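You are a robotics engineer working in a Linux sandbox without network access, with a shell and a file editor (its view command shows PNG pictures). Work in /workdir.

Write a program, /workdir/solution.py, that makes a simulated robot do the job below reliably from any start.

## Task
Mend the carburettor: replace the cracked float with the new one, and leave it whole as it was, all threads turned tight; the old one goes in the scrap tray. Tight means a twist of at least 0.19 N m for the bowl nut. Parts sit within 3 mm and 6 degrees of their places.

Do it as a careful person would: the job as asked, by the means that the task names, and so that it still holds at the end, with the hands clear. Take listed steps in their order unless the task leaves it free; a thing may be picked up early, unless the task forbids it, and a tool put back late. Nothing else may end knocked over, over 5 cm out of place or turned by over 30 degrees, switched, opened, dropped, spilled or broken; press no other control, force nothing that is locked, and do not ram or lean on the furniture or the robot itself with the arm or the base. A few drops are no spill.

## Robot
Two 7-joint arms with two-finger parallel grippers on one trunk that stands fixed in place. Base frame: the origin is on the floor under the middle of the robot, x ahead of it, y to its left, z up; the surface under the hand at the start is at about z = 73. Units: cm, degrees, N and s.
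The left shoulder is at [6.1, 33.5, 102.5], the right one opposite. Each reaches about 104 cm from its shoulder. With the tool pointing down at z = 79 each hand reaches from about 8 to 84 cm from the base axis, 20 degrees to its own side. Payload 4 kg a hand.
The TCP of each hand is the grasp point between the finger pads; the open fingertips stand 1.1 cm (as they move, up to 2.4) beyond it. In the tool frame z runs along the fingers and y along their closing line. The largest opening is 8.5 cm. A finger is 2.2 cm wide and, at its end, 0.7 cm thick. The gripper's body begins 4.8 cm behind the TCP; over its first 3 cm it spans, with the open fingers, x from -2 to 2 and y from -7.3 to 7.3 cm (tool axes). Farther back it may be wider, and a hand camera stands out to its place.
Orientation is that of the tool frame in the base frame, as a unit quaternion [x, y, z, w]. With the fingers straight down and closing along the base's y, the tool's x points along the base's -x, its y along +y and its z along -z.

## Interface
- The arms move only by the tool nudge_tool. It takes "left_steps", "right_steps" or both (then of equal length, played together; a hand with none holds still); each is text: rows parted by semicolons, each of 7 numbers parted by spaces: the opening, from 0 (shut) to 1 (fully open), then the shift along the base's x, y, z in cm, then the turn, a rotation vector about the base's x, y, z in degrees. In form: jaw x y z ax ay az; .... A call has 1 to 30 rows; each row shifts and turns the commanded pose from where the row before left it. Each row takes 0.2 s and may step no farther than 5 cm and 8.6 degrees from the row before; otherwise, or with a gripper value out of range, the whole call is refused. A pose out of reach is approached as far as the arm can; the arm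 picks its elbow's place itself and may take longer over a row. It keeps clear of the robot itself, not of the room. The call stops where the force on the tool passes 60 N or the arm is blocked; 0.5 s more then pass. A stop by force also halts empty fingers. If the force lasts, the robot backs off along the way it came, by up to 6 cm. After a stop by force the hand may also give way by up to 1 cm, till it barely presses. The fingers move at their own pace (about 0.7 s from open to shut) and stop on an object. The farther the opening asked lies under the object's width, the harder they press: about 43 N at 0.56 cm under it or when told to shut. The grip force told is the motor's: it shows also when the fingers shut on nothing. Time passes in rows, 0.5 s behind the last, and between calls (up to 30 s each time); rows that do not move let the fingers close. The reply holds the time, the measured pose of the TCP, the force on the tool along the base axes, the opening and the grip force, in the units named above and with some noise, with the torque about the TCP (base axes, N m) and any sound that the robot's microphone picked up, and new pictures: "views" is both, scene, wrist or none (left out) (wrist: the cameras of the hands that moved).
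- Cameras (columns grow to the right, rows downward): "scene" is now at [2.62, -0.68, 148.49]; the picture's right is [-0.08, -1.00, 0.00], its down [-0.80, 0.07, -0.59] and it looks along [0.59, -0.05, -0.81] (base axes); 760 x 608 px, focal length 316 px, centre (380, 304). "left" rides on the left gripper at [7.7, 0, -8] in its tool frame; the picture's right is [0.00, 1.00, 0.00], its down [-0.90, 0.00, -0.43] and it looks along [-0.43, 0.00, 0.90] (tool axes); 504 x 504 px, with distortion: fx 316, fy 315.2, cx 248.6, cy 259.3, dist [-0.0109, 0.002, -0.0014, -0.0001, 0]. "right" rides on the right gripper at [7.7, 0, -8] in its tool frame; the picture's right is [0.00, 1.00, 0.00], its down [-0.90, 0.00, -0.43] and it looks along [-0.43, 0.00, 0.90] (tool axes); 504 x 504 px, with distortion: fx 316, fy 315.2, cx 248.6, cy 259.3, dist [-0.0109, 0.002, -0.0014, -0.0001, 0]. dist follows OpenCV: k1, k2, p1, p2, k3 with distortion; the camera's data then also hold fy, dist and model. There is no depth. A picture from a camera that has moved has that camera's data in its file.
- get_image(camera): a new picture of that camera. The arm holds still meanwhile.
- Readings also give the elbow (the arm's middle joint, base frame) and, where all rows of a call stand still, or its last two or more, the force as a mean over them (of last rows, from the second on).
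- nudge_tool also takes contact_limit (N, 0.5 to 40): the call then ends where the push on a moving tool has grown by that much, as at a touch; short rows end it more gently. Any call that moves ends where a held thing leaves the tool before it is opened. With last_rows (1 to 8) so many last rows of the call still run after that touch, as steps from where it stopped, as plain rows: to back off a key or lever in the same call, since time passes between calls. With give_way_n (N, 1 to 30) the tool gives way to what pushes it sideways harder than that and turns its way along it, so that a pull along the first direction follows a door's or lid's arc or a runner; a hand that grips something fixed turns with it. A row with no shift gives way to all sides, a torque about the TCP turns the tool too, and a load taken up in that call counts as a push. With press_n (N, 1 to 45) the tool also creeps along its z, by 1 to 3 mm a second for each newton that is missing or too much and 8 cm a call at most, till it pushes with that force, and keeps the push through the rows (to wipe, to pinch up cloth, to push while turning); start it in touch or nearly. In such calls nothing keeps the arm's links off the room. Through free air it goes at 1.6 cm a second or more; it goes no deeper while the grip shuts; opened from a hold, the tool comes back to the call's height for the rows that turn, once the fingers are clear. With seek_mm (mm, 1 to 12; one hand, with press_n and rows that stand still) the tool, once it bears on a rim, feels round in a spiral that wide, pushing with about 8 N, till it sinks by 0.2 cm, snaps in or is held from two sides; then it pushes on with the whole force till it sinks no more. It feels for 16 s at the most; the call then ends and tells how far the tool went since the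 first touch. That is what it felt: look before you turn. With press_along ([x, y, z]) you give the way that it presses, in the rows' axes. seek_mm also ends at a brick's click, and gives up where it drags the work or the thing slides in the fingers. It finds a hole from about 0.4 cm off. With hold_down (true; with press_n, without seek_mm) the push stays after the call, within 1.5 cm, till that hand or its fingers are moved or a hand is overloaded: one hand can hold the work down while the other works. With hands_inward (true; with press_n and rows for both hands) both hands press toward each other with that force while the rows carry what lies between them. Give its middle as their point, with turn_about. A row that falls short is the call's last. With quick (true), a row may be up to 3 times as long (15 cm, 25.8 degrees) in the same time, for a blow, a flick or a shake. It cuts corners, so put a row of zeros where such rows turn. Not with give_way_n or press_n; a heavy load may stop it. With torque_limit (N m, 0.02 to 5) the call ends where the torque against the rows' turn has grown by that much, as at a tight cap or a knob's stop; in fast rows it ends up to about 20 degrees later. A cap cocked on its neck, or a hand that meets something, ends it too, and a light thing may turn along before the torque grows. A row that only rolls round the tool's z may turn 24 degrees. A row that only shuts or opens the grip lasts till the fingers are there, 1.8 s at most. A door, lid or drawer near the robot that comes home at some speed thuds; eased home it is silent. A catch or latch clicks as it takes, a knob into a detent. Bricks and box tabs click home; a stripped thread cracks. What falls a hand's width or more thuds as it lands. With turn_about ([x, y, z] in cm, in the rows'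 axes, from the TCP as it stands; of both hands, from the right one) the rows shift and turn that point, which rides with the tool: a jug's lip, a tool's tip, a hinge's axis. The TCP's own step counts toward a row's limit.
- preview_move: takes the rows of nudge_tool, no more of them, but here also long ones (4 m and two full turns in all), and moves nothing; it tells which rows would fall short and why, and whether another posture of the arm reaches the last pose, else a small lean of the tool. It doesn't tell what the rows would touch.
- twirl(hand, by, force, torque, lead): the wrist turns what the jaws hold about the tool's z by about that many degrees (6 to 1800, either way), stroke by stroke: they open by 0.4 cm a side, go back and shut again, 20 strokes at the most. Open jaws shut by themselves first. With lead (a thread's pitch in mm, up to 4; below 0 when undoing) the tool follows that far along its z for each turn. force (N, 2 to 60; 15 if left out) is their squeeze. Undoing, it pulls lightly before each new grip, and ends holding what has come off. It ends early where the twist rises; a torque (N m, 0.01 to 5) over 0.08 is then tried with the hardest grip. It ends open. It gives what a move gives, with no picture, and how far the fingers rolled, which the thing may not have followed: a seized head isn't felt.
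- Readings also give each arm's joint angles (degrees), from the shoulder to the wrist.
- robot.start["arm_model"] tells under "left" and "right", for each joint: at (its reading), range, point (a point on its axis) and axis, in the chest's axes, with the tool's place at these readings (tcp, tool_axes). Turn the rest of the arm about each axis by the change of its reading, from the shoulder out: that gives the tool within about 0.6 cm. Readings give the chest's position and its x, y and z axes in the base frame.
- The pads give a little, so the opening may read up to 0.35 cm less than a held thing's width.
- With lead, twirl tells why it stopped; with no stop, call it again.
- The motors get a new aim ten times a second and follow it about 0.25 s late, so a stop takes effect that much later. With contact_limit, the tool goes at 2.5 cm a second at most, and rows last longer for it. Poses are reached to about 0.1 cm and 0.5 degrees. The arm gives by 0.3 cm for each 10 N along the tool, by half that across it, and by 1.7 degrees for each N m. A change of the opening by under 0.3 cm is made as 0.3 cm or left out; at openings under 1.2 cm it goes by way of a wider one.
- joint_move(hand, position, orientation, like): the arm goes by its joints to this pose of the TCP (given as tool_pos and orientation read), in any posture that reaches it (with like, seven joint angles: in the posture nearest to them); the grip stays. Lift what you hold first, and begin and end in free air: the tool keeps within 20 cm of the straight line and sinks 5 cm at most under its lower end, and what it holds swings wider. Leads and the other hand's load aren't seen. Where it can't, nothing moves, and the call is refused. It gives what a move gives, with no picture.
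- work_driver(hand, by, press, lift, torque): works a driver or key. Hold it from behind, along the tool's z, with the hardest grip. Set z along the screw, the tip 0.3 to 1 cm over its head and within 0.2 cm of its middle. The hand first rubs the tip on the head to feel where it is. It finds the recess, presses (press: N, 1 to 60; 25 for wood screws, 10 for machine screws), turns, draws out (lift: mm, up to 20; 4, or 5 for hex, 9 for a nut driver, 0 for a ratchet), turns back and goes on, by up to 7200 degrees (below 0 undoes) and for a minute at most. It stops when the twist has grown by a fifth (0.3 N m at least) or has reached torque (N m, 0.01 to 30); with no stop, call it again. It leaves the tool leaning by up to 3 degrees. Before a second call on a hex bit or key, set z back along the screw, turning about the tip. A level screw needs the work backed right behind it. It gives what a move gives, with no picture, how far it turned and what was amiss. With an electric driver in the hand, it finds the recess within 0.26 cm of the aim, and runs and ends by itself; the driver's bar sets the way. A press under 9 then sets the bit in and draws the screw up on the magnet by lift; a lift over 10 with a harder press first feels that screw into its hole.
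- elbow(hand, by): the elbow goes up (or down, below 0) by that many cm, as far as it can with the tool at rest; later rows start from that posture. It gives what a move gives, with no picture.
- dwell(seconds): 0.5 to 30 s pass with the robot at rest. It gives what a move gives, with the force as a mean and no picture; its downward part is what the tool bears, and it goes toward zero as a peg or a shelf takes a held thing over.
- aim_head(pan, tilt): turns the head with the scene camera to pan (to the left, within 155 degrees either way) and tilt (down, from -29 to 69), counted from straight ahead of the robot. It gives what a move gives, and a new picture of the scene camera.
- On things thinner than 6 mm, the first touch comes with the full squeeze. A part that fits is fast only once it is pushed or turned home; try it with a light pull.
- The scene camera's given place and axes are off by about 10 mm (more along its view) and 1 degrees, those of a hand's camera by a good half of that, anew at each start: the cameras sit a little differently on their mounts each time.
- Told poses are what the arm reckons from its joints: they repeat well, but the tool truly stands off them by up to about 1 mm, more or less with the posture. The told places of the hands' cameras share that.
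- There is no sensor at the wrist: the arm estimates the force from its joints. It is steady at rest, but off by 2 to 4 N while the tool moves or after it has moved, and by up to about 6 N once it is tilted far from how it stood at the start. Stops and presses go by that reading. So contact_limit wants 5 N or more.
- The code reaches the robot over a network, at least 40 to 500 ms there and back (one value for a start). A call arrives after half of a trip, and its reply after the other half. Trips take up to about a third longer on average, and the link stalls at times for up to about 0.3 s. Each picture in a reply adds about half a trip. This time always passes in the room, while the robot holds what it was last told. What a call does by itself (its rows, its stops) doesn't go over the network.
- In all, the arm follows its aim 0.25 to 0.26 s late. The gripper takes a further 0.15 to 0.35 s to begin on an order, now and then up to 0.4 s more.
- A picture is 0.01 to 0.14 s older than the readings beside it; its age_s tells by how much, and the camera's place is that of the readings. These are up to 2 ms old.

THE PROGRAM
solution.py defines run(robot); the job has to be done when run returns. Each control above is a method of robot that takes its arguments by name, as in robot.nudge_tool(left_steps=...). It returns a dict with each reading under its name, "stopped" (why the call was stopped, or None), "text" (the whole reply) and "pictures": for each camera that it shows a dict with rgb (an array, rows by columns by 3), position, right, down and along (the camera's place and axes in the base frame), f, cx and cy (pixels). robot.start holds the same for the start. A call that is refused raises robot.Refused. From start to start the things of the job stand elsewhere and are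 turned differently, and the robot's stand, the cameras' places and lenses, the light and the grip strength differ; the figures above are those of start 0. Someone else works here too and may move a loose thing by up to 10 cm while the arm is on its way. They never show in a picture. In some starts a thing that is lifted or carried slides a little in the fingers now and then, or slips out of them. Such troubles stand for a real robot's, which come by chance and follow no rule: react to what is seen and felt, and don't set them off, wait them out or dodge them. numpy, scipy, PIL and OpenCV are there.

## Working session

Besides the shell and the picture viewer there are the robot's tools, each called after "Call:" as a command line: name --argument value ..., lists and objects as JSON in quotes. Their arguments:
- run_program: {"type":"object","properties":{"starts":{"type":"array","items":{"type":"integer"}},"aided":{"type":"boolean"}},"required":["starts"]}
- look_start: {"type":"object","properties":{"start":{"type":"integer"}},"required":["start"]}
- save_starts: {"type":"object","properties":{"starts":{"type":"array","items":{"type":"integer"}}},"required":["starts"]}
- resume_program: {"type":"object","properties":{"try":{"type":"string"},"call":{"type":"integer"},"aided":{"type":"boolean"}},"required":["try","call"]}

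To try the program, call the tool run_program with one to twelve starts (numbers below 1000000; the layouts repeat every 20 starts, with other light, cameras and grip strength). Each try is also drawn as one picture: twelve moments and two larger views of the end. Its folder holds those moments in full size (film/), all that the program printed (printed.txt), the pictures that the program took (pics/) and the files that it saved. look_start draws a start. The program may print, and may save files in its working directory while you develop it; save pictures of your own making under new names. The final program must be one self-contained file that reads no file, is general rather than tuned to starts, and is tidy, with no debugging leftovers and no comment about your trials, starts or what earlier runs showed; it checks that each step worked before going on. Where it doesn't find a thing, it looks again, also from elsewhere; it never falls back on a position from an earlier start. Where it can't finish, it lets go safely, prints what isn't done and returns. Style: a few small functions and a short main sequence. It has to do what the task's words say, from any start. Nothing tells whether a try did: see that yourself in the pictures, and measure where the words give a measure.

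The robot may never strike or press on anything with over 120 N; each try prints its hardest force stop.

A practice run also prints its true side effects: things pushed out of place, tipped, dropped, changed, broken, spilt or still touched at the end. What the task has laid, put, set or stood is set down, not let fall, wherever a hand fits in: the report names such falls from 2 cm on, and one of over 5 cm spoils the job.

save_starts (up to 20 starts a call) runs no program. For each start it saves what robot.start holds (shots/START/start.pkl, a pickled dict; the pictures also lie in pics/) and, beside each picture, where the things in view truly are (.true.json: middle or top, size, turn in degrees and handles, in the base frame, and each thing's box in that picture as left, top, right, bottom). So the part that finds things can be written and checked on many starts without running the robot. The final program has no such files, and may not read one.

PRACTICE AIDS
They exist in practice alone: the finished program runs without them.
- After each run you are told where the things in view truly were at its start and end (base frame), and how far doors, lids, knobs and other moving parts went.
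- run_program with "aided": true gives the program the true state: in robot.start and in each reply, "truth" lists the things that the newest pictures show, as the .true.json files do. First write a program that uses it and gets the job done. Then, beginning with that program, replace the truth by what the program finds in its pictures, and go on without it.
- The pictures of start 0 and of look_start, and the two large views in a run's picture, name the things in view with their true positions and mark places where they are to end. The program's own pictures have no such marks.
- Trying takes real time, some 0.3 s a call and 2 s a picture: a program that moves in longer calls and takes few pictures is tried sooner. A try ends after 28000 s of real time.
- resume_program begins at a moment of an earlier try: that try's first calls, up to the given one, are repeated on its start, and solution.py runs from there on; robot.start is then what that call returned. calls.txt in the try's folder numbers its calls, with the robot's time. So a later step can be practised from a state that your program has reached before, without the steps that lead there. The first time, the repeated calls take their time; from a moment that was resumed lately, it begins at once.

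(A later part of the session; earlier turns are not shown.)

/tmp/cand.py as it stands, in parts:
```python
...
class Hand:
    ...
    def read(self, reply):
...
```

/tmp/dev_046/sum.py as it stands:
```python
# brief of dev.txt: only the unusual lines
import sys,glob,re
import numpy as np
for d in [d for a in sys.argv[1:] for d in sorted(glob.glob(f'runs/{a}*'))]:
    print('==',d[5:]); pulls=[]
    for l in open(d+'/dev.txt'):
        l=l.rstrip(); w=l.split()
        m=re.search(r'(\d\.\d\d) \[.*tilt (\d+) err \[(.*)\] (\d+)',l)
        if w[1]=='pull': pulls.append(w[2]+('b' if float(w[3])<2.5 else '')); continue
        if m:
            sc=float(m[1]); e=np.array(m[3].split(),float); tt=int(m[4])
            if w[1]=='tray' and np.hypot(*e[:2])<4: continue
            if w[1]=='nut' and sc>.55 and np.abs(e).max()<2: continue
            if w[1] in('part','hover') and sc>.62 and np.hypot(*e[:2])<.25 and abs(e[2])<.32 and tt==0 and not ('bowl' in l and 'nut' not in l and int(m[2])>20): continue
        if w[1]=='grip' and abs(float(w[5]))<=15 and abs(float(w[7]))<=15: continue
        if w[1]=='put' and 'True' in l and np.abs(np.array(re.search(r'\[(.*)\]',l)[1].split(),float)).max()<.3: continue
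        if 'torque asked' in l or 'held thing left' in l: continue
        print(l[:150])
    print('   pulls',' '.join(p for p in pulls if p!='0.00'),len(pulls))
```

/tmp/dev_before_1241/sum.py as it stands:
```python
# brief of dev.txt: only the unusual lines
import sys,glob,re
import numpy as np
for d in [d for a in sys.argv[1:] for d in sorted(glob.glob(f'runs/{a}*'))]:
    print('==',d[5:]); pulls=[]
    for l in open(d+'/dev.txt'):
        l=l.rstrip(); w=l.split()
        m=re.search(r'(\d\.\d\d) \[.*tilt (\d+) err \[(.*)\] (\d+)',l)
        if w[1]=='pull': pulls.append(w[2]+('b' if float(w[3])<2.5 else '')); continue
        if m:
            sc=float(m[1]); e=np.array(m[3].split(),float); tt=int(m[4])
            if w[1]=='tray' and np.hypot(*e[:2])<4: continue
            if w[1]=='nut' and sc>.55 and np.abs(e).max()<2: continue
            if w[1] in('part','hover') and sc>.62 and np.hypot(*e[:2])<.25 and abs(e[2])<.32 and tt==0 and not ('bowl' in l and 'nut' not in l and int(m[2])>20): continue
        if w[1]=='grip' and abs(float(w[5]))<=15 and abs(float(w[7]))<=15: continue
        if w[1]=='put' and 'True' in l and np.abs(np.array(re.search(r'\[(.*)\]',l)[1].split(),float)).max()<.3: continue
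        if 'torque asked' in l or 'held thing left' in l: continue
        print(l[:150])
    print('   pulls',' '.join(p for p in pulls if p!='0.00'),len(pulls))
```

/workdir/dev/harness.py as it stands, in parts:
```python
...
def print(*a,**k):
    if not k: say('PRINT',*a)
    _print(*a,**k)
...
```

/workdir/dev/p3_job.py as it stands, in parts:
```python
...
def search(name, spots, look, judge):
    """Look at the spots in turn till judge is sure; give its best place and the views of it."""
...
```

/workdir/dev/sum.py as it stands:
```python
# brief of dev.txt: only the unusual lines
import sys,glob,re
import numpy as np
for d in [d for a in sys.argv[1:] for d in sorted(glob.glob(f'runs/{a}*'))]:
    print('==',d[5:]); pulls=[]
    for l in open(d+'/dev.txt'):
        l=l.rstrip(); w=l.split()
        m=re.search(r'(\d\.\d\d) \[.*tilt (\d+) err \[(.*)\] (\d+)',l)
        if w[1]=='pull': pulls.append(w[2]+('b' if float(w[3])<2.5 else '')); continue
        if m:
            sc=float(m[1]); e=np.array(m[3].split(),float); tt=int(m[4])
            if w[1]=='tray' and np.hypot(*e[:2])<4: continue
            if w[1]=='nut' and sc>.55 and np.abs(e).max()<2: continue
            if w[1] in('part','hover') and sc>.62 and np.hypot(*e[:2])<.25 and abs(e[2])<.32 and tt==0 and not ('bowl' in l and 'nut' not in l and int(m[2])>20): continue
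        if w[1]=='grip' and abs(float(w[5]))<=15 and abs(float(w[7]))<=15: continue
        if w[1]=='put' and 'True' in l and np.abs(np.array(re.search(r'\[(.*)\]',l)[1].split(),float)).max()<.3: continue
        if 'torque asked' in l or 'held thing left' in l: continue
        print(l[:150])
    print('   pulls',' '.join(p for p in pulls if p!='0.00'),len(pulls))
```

Call:
run_program --starts '[7015,7012,7019,7010,7004,7016]' --aided true

```text
start 7015: the program ran to its end; ended at 2195 s after 829 calls; force stops 0; side effects: none; picture: runs/068_start7015/film.png
truly, at the start (base frame, cm): new float middle [45.1, -15.6, 74.0], turned -77.0 degrees; float bowl middle [54.2, 0.0, 80.7], turned -90.0 degrees; bowl nut middle [54.2, 0.0, 83.6], turned -90.0 degrees; scrap tray top [66.2, 12.0, 73.4], turned -90.0 degrees; flange nut middle [52.9, 26.0, 74.8], turned -90.0 degrees; variator boss middle [51.7, -21.0, 74.9], turned -90.0 degrees; stem seal middle [52.9, 30.5, 74.8], turned -90.0 degrees; outer valve spring middle [58.6, 30.0, 75.9], turned -90.0 degrees; spring seat middle [52.9, 35.3, 75.2], turned -90.0 degrees; plate slide middle [57.2, -20.8, 73.8], turned -90.0 degrees; inner valve spring middle [58.6, 35.3, 75.9], turned -90.0 degrees; rocker carrier middle [64.5, 28.2, 75.1], turned -90.0 degrees; plate slide middle [61.7, -20.8, 73.8], turned -90.0 degrees; scrap tray middle [66.2, 12.0, 74.2], turned -90.0 degrees; roller weight middle [51.7, -45.0, 74.7], turned -90.0 degrees
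truly, at the end (base frame, cm): float bowl middle [54.2, 0.0, 80.7], turned -84.0 degrees; bowl nut middle [54.2, 0.0, 83.6], turned -171.0 degrees; cracked float middle [66.1, 11.7, 74.4], turned -144.0 degrees; scrap tray top [66.2, 12.0, 73.4], turned -90.0 degrees; roller weight middle [51.7, -54.0, 74.7], turned -90.0 degrees; roller weight middle [51.7, -49.5, 74.7], turned -90.0 degrees; spring seat middle [52.9, 57.7, 75.2], turned -90.0 degrees; lapped cylinder head middle [59.0, 46.6, 80.6], turned -90.0 degrees; roller weight middle [51.7, -45.0, 74.7], turned -90.0 degrees; inner valve spring middle [58.6, 57.7, 75.9], turned -90.0 degrees; roller weight middle [56.7, -54.0, 74.7], turned -90.0 degrees; roller weight middle [56.7, -49.5, 74.7], turned -90.0 degrees; roller holder middle [54.2, -49.5, 73.5], turned -90.0 degrees; roller weight middle [56.7, -45.0, 74.7], turned -90.0 degrees; parts board middle [58.9, 46.5, 74.2], turned -90.0 degrees; spring seat middle [52.9, 35.3, 75.2], turned -90.0 degrees
float bowl: DROP at [42.42  5.59 81.49]
jet baffle: DROP at [54.09 -0.18 87.3 ]
jet baffle: something is in the fingers' way
float bowl: DROP at [54.07 -0.14 88.25]
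bowl nut: it slipped out of the fingers
bowl nut: DROP at [54.08 -0.23 87.28]
bowl nut: DROP at [36.59  2.14 88.03]
bowl nut: DROP at [39.61  3.18 88.52]
bowl nut: DROP at [40.73  2.86 79.19]
The carburettor is mended.

start 7012: the program ran to its end; ended at 1407 s after 588 calls; force stops 0; side effects: none; picture: runs/068_start7012/film.png
truly, at the start (base frame, cm): new float middle [59.0, -15.8, 74.0], turned 1.0 degrees; float bowl middle [54.2, -5.0, 80.7], turned -90.0 degrees; bowl nut middle [54.2, -5.0, 83.6], turned -90.0 degrees; scrap tray top [44.7, -15.4, 73.4], turned -66.0 degrees; flange nut middle [52.9, 21.0, 74.8], turned -90.0 degrees; variator boss middle [51.7, -26.0, 74.9], turned -90.0 degrees; stem seal middle [52.9, 25.5, 74.8], turned -90.0 degrees; outer valve spring middle [58.6, 25.0, 75.9], turned -90.0 degrees; scrap tray middle [44.7, -15.4, 74.2], turned -66.0 degrees; plate slide middle [57.2, -25.8, 73.8], turned -90.0 degrees; spring seat middle [52.9, 30.3, 75.2], turned -90.0 degrees; rocker carrier middle [64.5, 23.2, 75.1], turned -90.0 degrees; inner valve spring middle [58.6, 30.3, 75.9], turned -90.0 degrees; roller weight middle [51.7, -50.0, 74.7], turned -90.0 degrees; plate slide middle [61.7, -25.8, 73.8], turned -90.0 degrees; roller weight middle [56.7, -50.0, 74.7], turned -90.0 degrees
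truly, at the end (base frame, cm): new float middle [54.1, -5.0, 80.1], turned 16.0 degrees; float bowl middle [54.2, -4.9, 80.7], turned 175.0 degrees; bowl nut middle [54.2, -5.0, 83.6], turned -122.0 degrees; cracked float middle [44.8, -15.4, 74.4], turned -124.0 degrees; scrap tray top [44.7, -15.4, 73.4], turned -66.0 degrees; spring seat middle [52.9, 52.7, 75.2], turned -90.0 degrees; roller weight middle [51.7, -50.0, 74.7], turned -90.0 degrees; roller weight middle [51.7, -54.5, 74.7], turned -90.0 degrees; roller weight middle [51.7, -59.0, 74.7], turned -90.0 degrees; inner valve spring middle [58.6, 52.7, 75.9], turned -90.0 degrees; roller weight middle [56.7, -50.0, 74.7], turned -90.0 degrees; roller weight middle [56.7, -54.5, 74.7], turned -90.0 degrees; lapped cylinder head middle [59.0, 41.6, 80.6], turned -90.0 degrees; roller holder middle [54.2, -54.5, 73.5], turned -90.0 degrees; roller weight middle [56.7, -59.0, 74.7], turned -90.0 degrees; spring retainer middle [64.7, 52.3, 74.8], turned -90.0 degrees
cracked float: DROP at [ 44.62 -15.37  87.46]
cracked float: DROP at [35.99  1.18 80.58]
float bowl: it is no longer there
float bowl: it slipped out of the fingers
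float bowl: it slipped out of the fingers
The carburettor is mended.

start 7019: the program ran to its end; ended at 1192 s after 503 calls; force stops 0; side effects: none; picture: runs/068_start7019/film.png
truly, at the start (base frame, cm): new float middle [48.4, -2.6, 74.0], turned 18.0 degrees; float bowl middle [59.2, 5.0, 80.7], turned -90.0 degrees; bowl nut middle [59.2, 5.0, 83.6], turned -90.0 degrees; scrap tray top [66.0, -5.7, 73.4], turned -80.0 degrees; variator boss middle [56.7, -16.0, 74.9], turned -90.0 degrees; plate slide middle [62.2, -15.8, 73.8], turned -90.0 degrees; flange nut middle [57.9, 31.0, 74.8], turned -90.0 degrees; plate slide middle [66.7, -15.8, 73.8], turned -90.0 degrees; stem seal middle [57.9, 35.5, 74.8], turned -90.0 degrees; scrap tray middle [66.0, -5.7, 74.2], turned -80.0 degrees; outer valve spring middle [63.6, 35.0, 75.9], turned -90.0 degrees; roller weight middle [56.7, -40.0, 74.7], turned -90.0 degrees; spring seat middle [57.9, 40.3, 75.2], turned -90.0 degrees; plate slide middle [71.2, -15.8, 73.8], turned -90.0 degrees; roller weight middle [61.7, -40.0, 74.7], turned -90.0 degrees; inner valve spring middle [63.6, 40.3, 75.9], turned -90.0 degrees
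truly, at the end (base frame, cm): float bowl middle [59.2, 5.1, 80.7], turned -5.0 degrees; bowl nut middle [59.2, 5.0, 83.6], turned -108.0 degrees; cracked float middle [66.2, -5.3, 74.4], turned -82.0 degrees; scrap tray top [66.0, -5.7, 73.4], turned -80.0 degrees; roller weight middle [56.7, -49.0, 74.7], turned -90.0 degrees; roller weight middle [56.7, -44.5, 74.7], turned -90.0 degrees; lapped cylinder head middle [64.0, 51.6, 80.6], turned -90.0 degrees; spring seat middle [57.9, 62.7, 75.2], turned -90.0 degrees; roller weight middle [56.7, -40.0, 74.7], turned -90.0 degrees; spring seat middle [57.9, 40.3, 75.2], turned -90.0 degrees; roller weight middle [61.7, -49.0, 74.7], turned -90.0 degrees; roller weight middle [61.7, -44.5, 74.7], turned -90.0 degrees; roller holder middle [59.2, -44.5, 73.5], turned -90.0 degrees; inner valve spring middle [63.6, 62.7, 75.9], turned -90.0 degrees; inner valve spring middle [63.6, 40.3, 75.9], turned -90.0 degrees; roller weight middle [61.7, -40.0, 74.7], turned -90.0 degrees
float bowl: DROP at [59.37  5.11 88.26]
float bowl: DROP at [49.95  1.97 89.62]
The carburettor is mended.

start 7010: the program ran to its end; ended at 1759 s after 764 calls; force stops 0; side effects: none; picture: runs/068_start7010/film.png
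truly, at the start (base frame, cm): new float middle [78.0, 2.6, 74.0], turned 159.0 degrees; float bowl middle [64.2, 5.0, 80.7], turned -90.0 degrees; bowl nut middle [64.2, 5.0, 83.6], turned -90.0 degrees; scrap tray top [76.2, 17.0, 73.4], turned -90.0 degrees; flange nut middle [62.9, 31.0, 74.8], turned -90.0 degrees; stem seal middle [62.9, 35.5, 74.8], turned -90.0 degrees; spring seat middle [62.9, 40.3, 75.2], turned -90.0 degrees; outer valve spring middle [68.6, 35.0, 75.9], turned -90.0 degrees; inner valve spring middle [68.6, 40.3, 75.9], turned -90.0 degrees; rocker carrier middle [74.5, 33.2, 75.1], turned -90.0 degrees; variator boss middle [61.7, -16.0, 74.9], turned -90.0 degrees; spring retainer middle [74.7, 40.7, 74.8], turned -90.0 degrees; lapped cylinder head middle [69.1, 51.6, 80.6], turned -90.0 degrees; scrap tray middle [76.2, 17.0, 74.2], turned -90.0 degrees; plate slide middle [67.2, -15.9, 73.8], turned -90.0 degrees; parts board middle [68.9, 51.5, 74.2], turned -90.0 degrees
truly, at the end (base frame, cm): float bowl middle [64.2, 4.9, 80.7], turned -86.0 degrees; bowl nut middle [64.2, 5.0, 83.6], turned -114.0 degrees; cracked float middle [75.9, 17.1, 74.4], turned -88.0 degrees; scrap tray top [76.2, 17.0, 73.4], turned -90.0 degrees; roller weight middle [61.7, -49.0, 74.7], turned -90.0 degrees; roller weight middle [61.7, -44.5, 74.7], turned -90.0 degrees; spring seat middle [62.9, 62.7, 75.2], turned -90.0 degrees; roller weight middle [61.7, -40.0, 74.7], turned -90.0 degrees; spring seat middle [62.9, 40.3, 75.2], turned -90.0 degrees; lapped cylinder head middle [69.1, 51.6, 80.6], turned -90.0 degrees; roller weight middle [66.7, -49.0, 74.7], turned -90.0 degrees; roller holder middle [64.2, -44.5, 73.5], turned -90.0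 degrees; roller weight middle [66.7, -44.5, 74.7], turned -90.0 degrees; stem seal middle [62.9, 35.5, 74.8], turned -90.0 degrees; inner valve spring middle [68.6, 62.7, 75.9], turned -90.0 degrees; inner valve spring middle [68.6, 40.3, 75.9], turned -90.0 degrees
jet baffle: DROP at [54.28 13.5  80.53]
jet baffle: it takes no hold this way up
jet baffle: DROP at [48.49  7.69 87.74]
float bowl: DROP at [64.24  4.83 88.37]
float bowl: DROP at [50.14 -9.64 89.67]
The carburettor is mended.

start 7004: the program ran to its end; ended at 1855 s after 748 calls; force stops 0; side effects: none; picture: runs/068_start7004/film.png
truly, at the start (base frame, cm): new float middle [68.9, -13.4, 74.0], turned -104.0 degrees; float bowl middle [54.2, -10.0, 80.7], turned -90.0 degrees; bowl nut middle [54.2, -10.0, 83.6], turned -90.0 degrees; scrap tray top [66.2, 2.0, 73.4], turned -90.0 degrees; flange nut middle [52.9, 16.0, 74.8], turned -90.0 degrees; outer valve spring middle [58.6, 20.0, 75.9], turned -90.0 degrees; stem seal middle [52.9, 20.5, 74.8], turned -90.0 degrees; inner valve spring middle [58.6, 25.3, 75.9], turned -90.0 degrees; spring seat middle [52.9, 25.3, 75.2], turned -90.0 degrees; rocker carrier middle [64.5, 18.2, 75.1], turned -90.0 degrees; variator boss middle [51.7, -31.0, 74.9], turned -90.0 degrees; spring retainer middle [64.7, 25.7, 74.8], turned -90.0 degrees; plate slide middle [57.2, -30.8, 73.8], turned -90.0 degrees; lapped cylinder head middle [59.0, 36.6, 80.6], turned -90.0 degrees; scrap tray middle [66.2, 2.0, 74.2], turned -90.0 degrees; plate slide middle [61.7, -30.8, 73.8], turned -90.0 degrees
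truly, at the end (base frame, cm): new float middle [54.3, -10.0, 80.1], turned -166.0 degrees; float bowl middle [54.3, -10.0, 80.7], turned -49.0 degrees; bowl nut middle [54.2, -10.0, 83.6], turned 46.0 degrees; cracked float middle [66.4, 2.0, 74.4], turned 5.0 degrees; scrap tray top [66.2, 2.0, 73.4], turned -90.0 degrees; roller weight middle [51.7, -55.0, 74.7], turned -90.0 degrees; spring seat middle [52.9, 47.7, 75.2], turned -90.0 degrees; roller weight middle [51.7, -59.5, 74.7], turned -90.0 degrees; inner valve spring middle [58.6, 47.7, 75.9], turned -90.0 degrees; roller weight middle [56.7, -55.0, 74.7], turned -90.0 degrees; roller weight middle [51.7, -64.0, 74.7], turned -90.0 degrees; roller weight middle [56.7, -59.5, 74.7], turned -90.0 degrees; roller holder middle [54.2, -59.5, 73.5], turned -90.0 degrees; roller weight middle [56.7, -64.0, 74.7], turned -90.0 degrees; lapped cylinder head middle [59.0, 36.6, 80.6], turned -90.0 degrees; spring retainer middle [64.7, 47.3, 74.8], turned -90.0 degrees
bowl nut: DROP at [ 46.31 -10.54  87.3 ]
jet baffle: DROP at [ 42.66 -17.17  87.3 ]
bowl nut: it takes no hold this way up
bowl nut: DROP at [ 42.53 -16.34  87.27]
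bowl nut: it takes no hold this way up
bowl nut: DROP at [ 40.94 -11.7   88.45]
bowl nut: it takes no hold this way up
The carburettor is mended.

start 7016: the program ran to its end; ended at 2086 s after 891 calls; force stops 0; side effects: carb float old was dropped, not set down; picture: runs/068_start7016/film.png
truly, at the start (base frame, cm): new float middle [72.6, 6.6, 74.0], turned -139.0 degrees; float bowl middle [59.2, 10.0, 80.7], turned -90.0 degrees; bowl nut middle [59.2, 10.0, 83.6], turned -90.0 degrees; scrap tray top [71.2, 22.0, 73.4], turned -90.0 degrees; variator boss middle [56.7, -11.0, 74.9], turned -90.0 degrees; plate slide middle [62.2, -10.9, 73.8], turned -90.0 degrees; plate slide middle [66.7, -10.9, 73.8], turned -90.0 degrees; flange nut middle [57.9, 36.0, 74.8], turned -90.0 degrees; roller weight middle [56.7, -35.0, 74.7], turned -90.0 degrees; stem seal middle [57.9, 40.5, 74.8], turned -90.0 degrees; plate slide middle [71.2, -10.9, 73.8], turned -90.0 degrees; outer valve spring middle [63.6, 40.0, 75.9], turned -90.0 degrees; spring seat middle [57.9, 45.3, 75.2], turned -90.0 degrees; roller weight middle [61.7, -35.0, 74.7], turned -90.0 degrees; roller weight middle [56.7, -39.5, 74.7], turned -90.0 degrees; inner valve spring middle [63.6, 45.3, 75.9], turned -90.0 degrees
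truly, at the end (base frame, cm): 
bowl nut: DROP at [46.54 11.75 80.49]
float bowl: it slipped out of the fingers
cracked float: DROP at [71.38 21.94 87.45]
new float: the fingers did not close on it
float bowl: DROP at [54.31  8.46 88.37]
float bowl: DROP at [48.52 17.17 88.34]
float bowl: DROP at [46.48  7.18 80.47]
bowl nut: it takes no hold this way up
bowl nut: DROP at [59.41  9.96 87.26]
bowl nut: DROP at [45.86 11.15 79.35]
bowl nut: it takes no hold this way up
bowl nut: DROP at [46.02 11.73 88.27]
bowl nut: it takes no hold this way up
bowl nut: DROP at [46.95 14.51 88.14]
bowl nut: it takes no hold this way up
Stopped, as the bowl nut could not be fastened. Not done: tighten the nut, see that the cracked float is still in the tray.
```

```bash
cd /workdir; cp dev/final_v2.py solution.py
```

```text
(no output)
```

```bash
cd /workdir; python3 dev/sum.py 068_start7016 | tail -42 | cut -c1-120; tail -4 runs/068_start7016/calls.log | cut -c1-300; python3 - <<'EOF'
import glob,re
for d in sorted(glob.glob('/workdir/runs/068_*')):
    L=open(d+'/calls.log').read().split('\n'); print(d[-4:],''.join('T' if 'torque asked' in l else '-' for l in L if ' twirl ' in l),[l.split()[-1] for l in open(d+'/dev.txt') if 'nut top' in l],[l.strip()[:75] for l in open(d+'/dev.txt') if ' part ' in l and float(re.search(r' (-?\d\.\d\d) \[',l)[1])<.55 and 'new float' not in l])
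EOF
```

```text
1272 grip twist 40 lean 35 up -143 [0.57 0.   1.95]
1292 hover 194 bowl nut 0.89 [59.45  9.94 83.54] tilt 177 err [ 0.25 -0.06 -0.06] 180
1310 put bowl nut True miss [0.03 0.07 0.96] lean -55
1327 part 198 bowl nut 0.91 [46.7   9.8  74.48] tilt 93 err [ 0.2  -0.    0.08] 90
1327 grip twist 130 lean 35 up -58 [0.57 0.   1.67]
1348 hover 203 bowl nut 0.88 [46.72  9.6  74.48] tilt 93 err [ 0.22 -0.2   0.08] 90
1366 put bowl nut True miss [0.01 0.01 1.13] lean -55
1408 PRINT bowl nut: DROP at [59.41  9.96 87.26]
1424 part 213 bowl nut 0.87 [61.24 10.07 84.23] tilt 91 err [ 0.24 -0.03  0.03] 90
1424 grip twist 200 lean 15 up -76 [0.26 0.   1.67]
1444 hover 218 bowl nut 0.88 [61.24 10.06 84.23] tilt 91 err [ 0.24 -0.04  0.03] 90
1457 PRINT bowl nut: DROP at [45.86 11.15 79.35]
1474 part 222 bowl nut 0.92 [46.44 13.95 73.7 ] tilt 3 unseen
1488 hover 224 bowl nut 0.92 [46.4  13.93 73.66] tilt 0 unseen
1509    stop nudge_tool stopped in row 2 (left hand): it sank and bears again, or is held from two sides; the commanded 
1509 put bowl nut True miss [-0.17  0.12 -0.59] lean 0
1527 part 228 bowl nut 0.86 [59.41 10.04 83.58] tilt 174 err [ 0.21 -0.06 -0.02] 180
1616 PRINT bowl nut: it takes no hold this way up
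1631 part 232 bowl nut 0.85 [59.41  9.93 83.56] tilt 172 err [ 0.21 -0.07 -0.04] 180
1631 grip twist 120 lean 35 up -137 [0.57 0.   1.81]
1651 hover 237 bowl nut 0.91 [59.38  9.97 83.56] tilt 172 err [ 0.18 -0.03 -0.04] 180
1664 PRINT bowl nut: DROP at [46.02 11.73 88.27]
1680 part 241 bowl nut 0.92 [46.37  7.72 73.62] tilt 2 unseen
1692 hover 243 bowl nut 0.92 [46.4   7.69 73.66] tilt 0 unseen
1706 put bowl nut True miss [ 0.06  0.01 -0.54] lean -0
1723 part 247 bowl nut 0.86 [59.44 10.   83.56] tilt 175 err [ 0.24  0.   -0.04] 180
1811 PRINT bowl nut: it takes no hold this way up
1827 part 251 bowl nut 0.85 [59.44 10.01 83.64] tilt 176 unseen
1827 grip twist 110 lean 35 up -141 [0.57 0.   1.92]
1846 hover 256 bowl nut 0.89 [59.43  9.88 83.64] tilt 176 unseen
1864 put bowl nut True miss [ 0.03 -0.04  0.97] lean -55
1881 part 260 bowl nut 0.90 [46.69  9.35 74.56] tilt 91 err [ 0.19 -0.05  0.16] 90
1881 grip twist 130 lean 35 up -56 [0.57 0.   1.67]
1901 hover 265 bowl nut 0.82 [46.71  9.1  74.56] tilt 91 err [ 0.21 -0.3   0.16] 90
1914 PRINT bowl nut: DROP at [46.95 14.51 88.14]
1931 part 269 bowl nut 0.86 [43.81 25.19 73.63] tilt 174 unseen
1944 part 273 bowl nut 0.91 [43.82 25.12 73.62] tilt 1 unseen
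1957 hover 275 bowl nut 0.91 [43.88 25.12 73.66] tilt 0 unseen
1989 part 279 bowl nut 0.85 [59.36 10.03 83.59] tilt 175 err [ 0.16  0.03 -0.01] 180
2077 PRINT bowl nut: it takes no hold this way up
2077 PRINT Stopped, as the bowl nut could not be fastened. Not done: tighten the nut, see that the cracked float is stil
   pulls 0.01 0.01 0.34 0.24 0.01b 0.33 0.30 0.31 0.30 15
888 2080 nudge 3 j8.50 [ 0.    0.    6.45  0.23 -0.1   0.  ] {} -> [59.44 10.05 92.1 ] yaw 156 z [0. 0.] w 8.52 F [-1.0, 3.3, -1.7] T [-0.47, -0.28, -0.1] q [21.9, 42.7, -2.5, 66.7, 1.9, 70.7, -0.7] 
889 2084 nudge 16 j8.50 [-14.44  41.95  13.9   -0.12   0.04 -90.91] {} -> [ 45.    52.   105.97] yaw 65 z [-0. -0.] w 8.52 F [-0.4, 2.1, -1.1] T [-0.33, -0.25, -0.03] q [-38.7, 18.5, -17.8, 82.6, 5.6, 80.0, 135.4] 
890 2085 nudge 1 j8.50 [ 0.    0.    0.   -0.15  0.32  0.  ] {} -> [ 45.   -51.99 106.04] yaw -65 z [0. 0.] w 8.52 F [-0.1, -2.3, -0.6] T [0.28, -0.04, -0.14] q [-54.3, 22.0, -41.5, 82.3, 14.3, 81.0, 127.4] 
891 2086 nudge 1 j8.50 [ 0.   -0.01 -0.04 -0.23  0.28 -0.18] {} -> [ 45.03 -51.96 105.92] yaw -65 z [-0.   -0.01] w 8.52 F [0.0, -1.9, 0.8] T [0.19, -0.06, -0.08] q [-53.6, 22.2, -41.3, 82.2, 15.0, 81.3, 126.8] 
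7004 -----TT ['84.25', '84.24'] []
7010 --TT ['84.29', '84.29'] ['803 part 118 jet baffle 0.54 [59.64  6.41 73.8 ] tilt 11 err [-0.06 -0.09  ', '815 part 122 jet baffle 0.49 [66.84  1.98 72.98] tilt 79 err [ 7.14 -4.52 -', '1152 part 177 float bowl 0.35 [64.21  4.54 78.78] tilt 80 err [14.91 14.64 ', '1165 part 181 float bowl 0.24 [85.17 -1.35 77.35] tilt 58 err [35.87  8.75 ', '1180 part 185 float bowl 0.28 [63.61  1.37 74.27] tilt 99 err [14.31 11.47 ', '1194 part 189 float bowl 0.29 [64.12  4.93 80.23] tilt 3 err [14.82 15.03  ', '1209 part 193 float bowl 0.29 [63.52  8.32 75.46] tilt 6 err [14.22 18.42 -', '1223 part 197 float bowl 0.33 [64.53  5.01 78.82] tilt 81 err [15.23 15.11 ', '1237 part 201 float bowl 0.26 [49.08 -9.27 76.68] tilt 59 err [-0.22  0.83 ']
7012 --TT ['84.30', '84.32'] []
7015 --TT ['84.30', '84.32'] ['807 part 114 jet baffle 0.51 [55.46  3.96 75.4 ] tilt 72 unseen', '894 part 131 jet baffle 0.44 [74.67  3.5  74.85] tilt 78 unseen', '910 part 135 jet baffle 0.44 [74.67  3.59 74.82] tilt 76 unseen', '925 part 139 jet baffle 0.44 [74.68  3.74 74.8 ] tilt 77 unseen', '941 part 143 jet baffle 0.43 [77.93 26.38 73.79] tilt 102 unseen', '958 part 147 jet baffle 0.43 [77.93 26.31 73.91] tilt 90 unseen', '976 part 151 jet baffle 0.49 [55.42  3.98 75.39] tilt 73 unseen', '993 part 155 jet baffle 0.45 [ 57.1  -21.05  74.63] tilt 56 err [29.4  -1.6', '1008 part 159 jet baffle 0.45 [ 61.3  -21.05  74.31] tilt 110 err [33.6  -1', '1026 part 163 jet baffle 0.46 [64.24 23.8  75.17] tilt 61 unseen', '1042 part 167 jet baffle 0.43 [77.92 26.29 73.86] tilt 111 unseen', '1060 part 171 jet baffle 0.49 [ 57.09 -21.27  74.32] tilt 73 err [29.39 -1.', '1075 part 175 jet baffle 0.45 [ 66.17 -21.11  73.99] tilt 76 err [38.47 -1.', '1091 part 179 jet baffle 0.20 [ 48.09 -11.18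  73.6 ] tilt 66 err [20.39  8.', '1106 part 183 jet baffle 0.33 [50.89 24.2  74.33] tilt 87 err [23.19 43.6  ', '1124 part 187 jet baffle 0.35 [52.24 24.19 74.93] tilt 101 unseen', '1503 part 236 bowl nut 0.19 [50.78  2.29 77.32] tilt 100 err [13.88 -0.51  ', '1518 part 240 bowl nut 0.22 [67.36 13.12 72.86] tilt 54 err [30.46 10.32 -1', '1535 part 244 bowl nut 0.12 [ 50.78 -21.97  74.37] tilt 107 err [ 13.88 -24', '1553 part 248 bowl nut 0.43 [51.17 24.2  74.18] tilt 72 err [14.27 21.4  -0', '1568 part 252 bowl nut 0.39 [51.77 24.19 75.17] tilt 84 err [14.87 21.39  0']
7016 ---- ['84.26'] []
7019 --TT ['84.25', '84.23'] []
```

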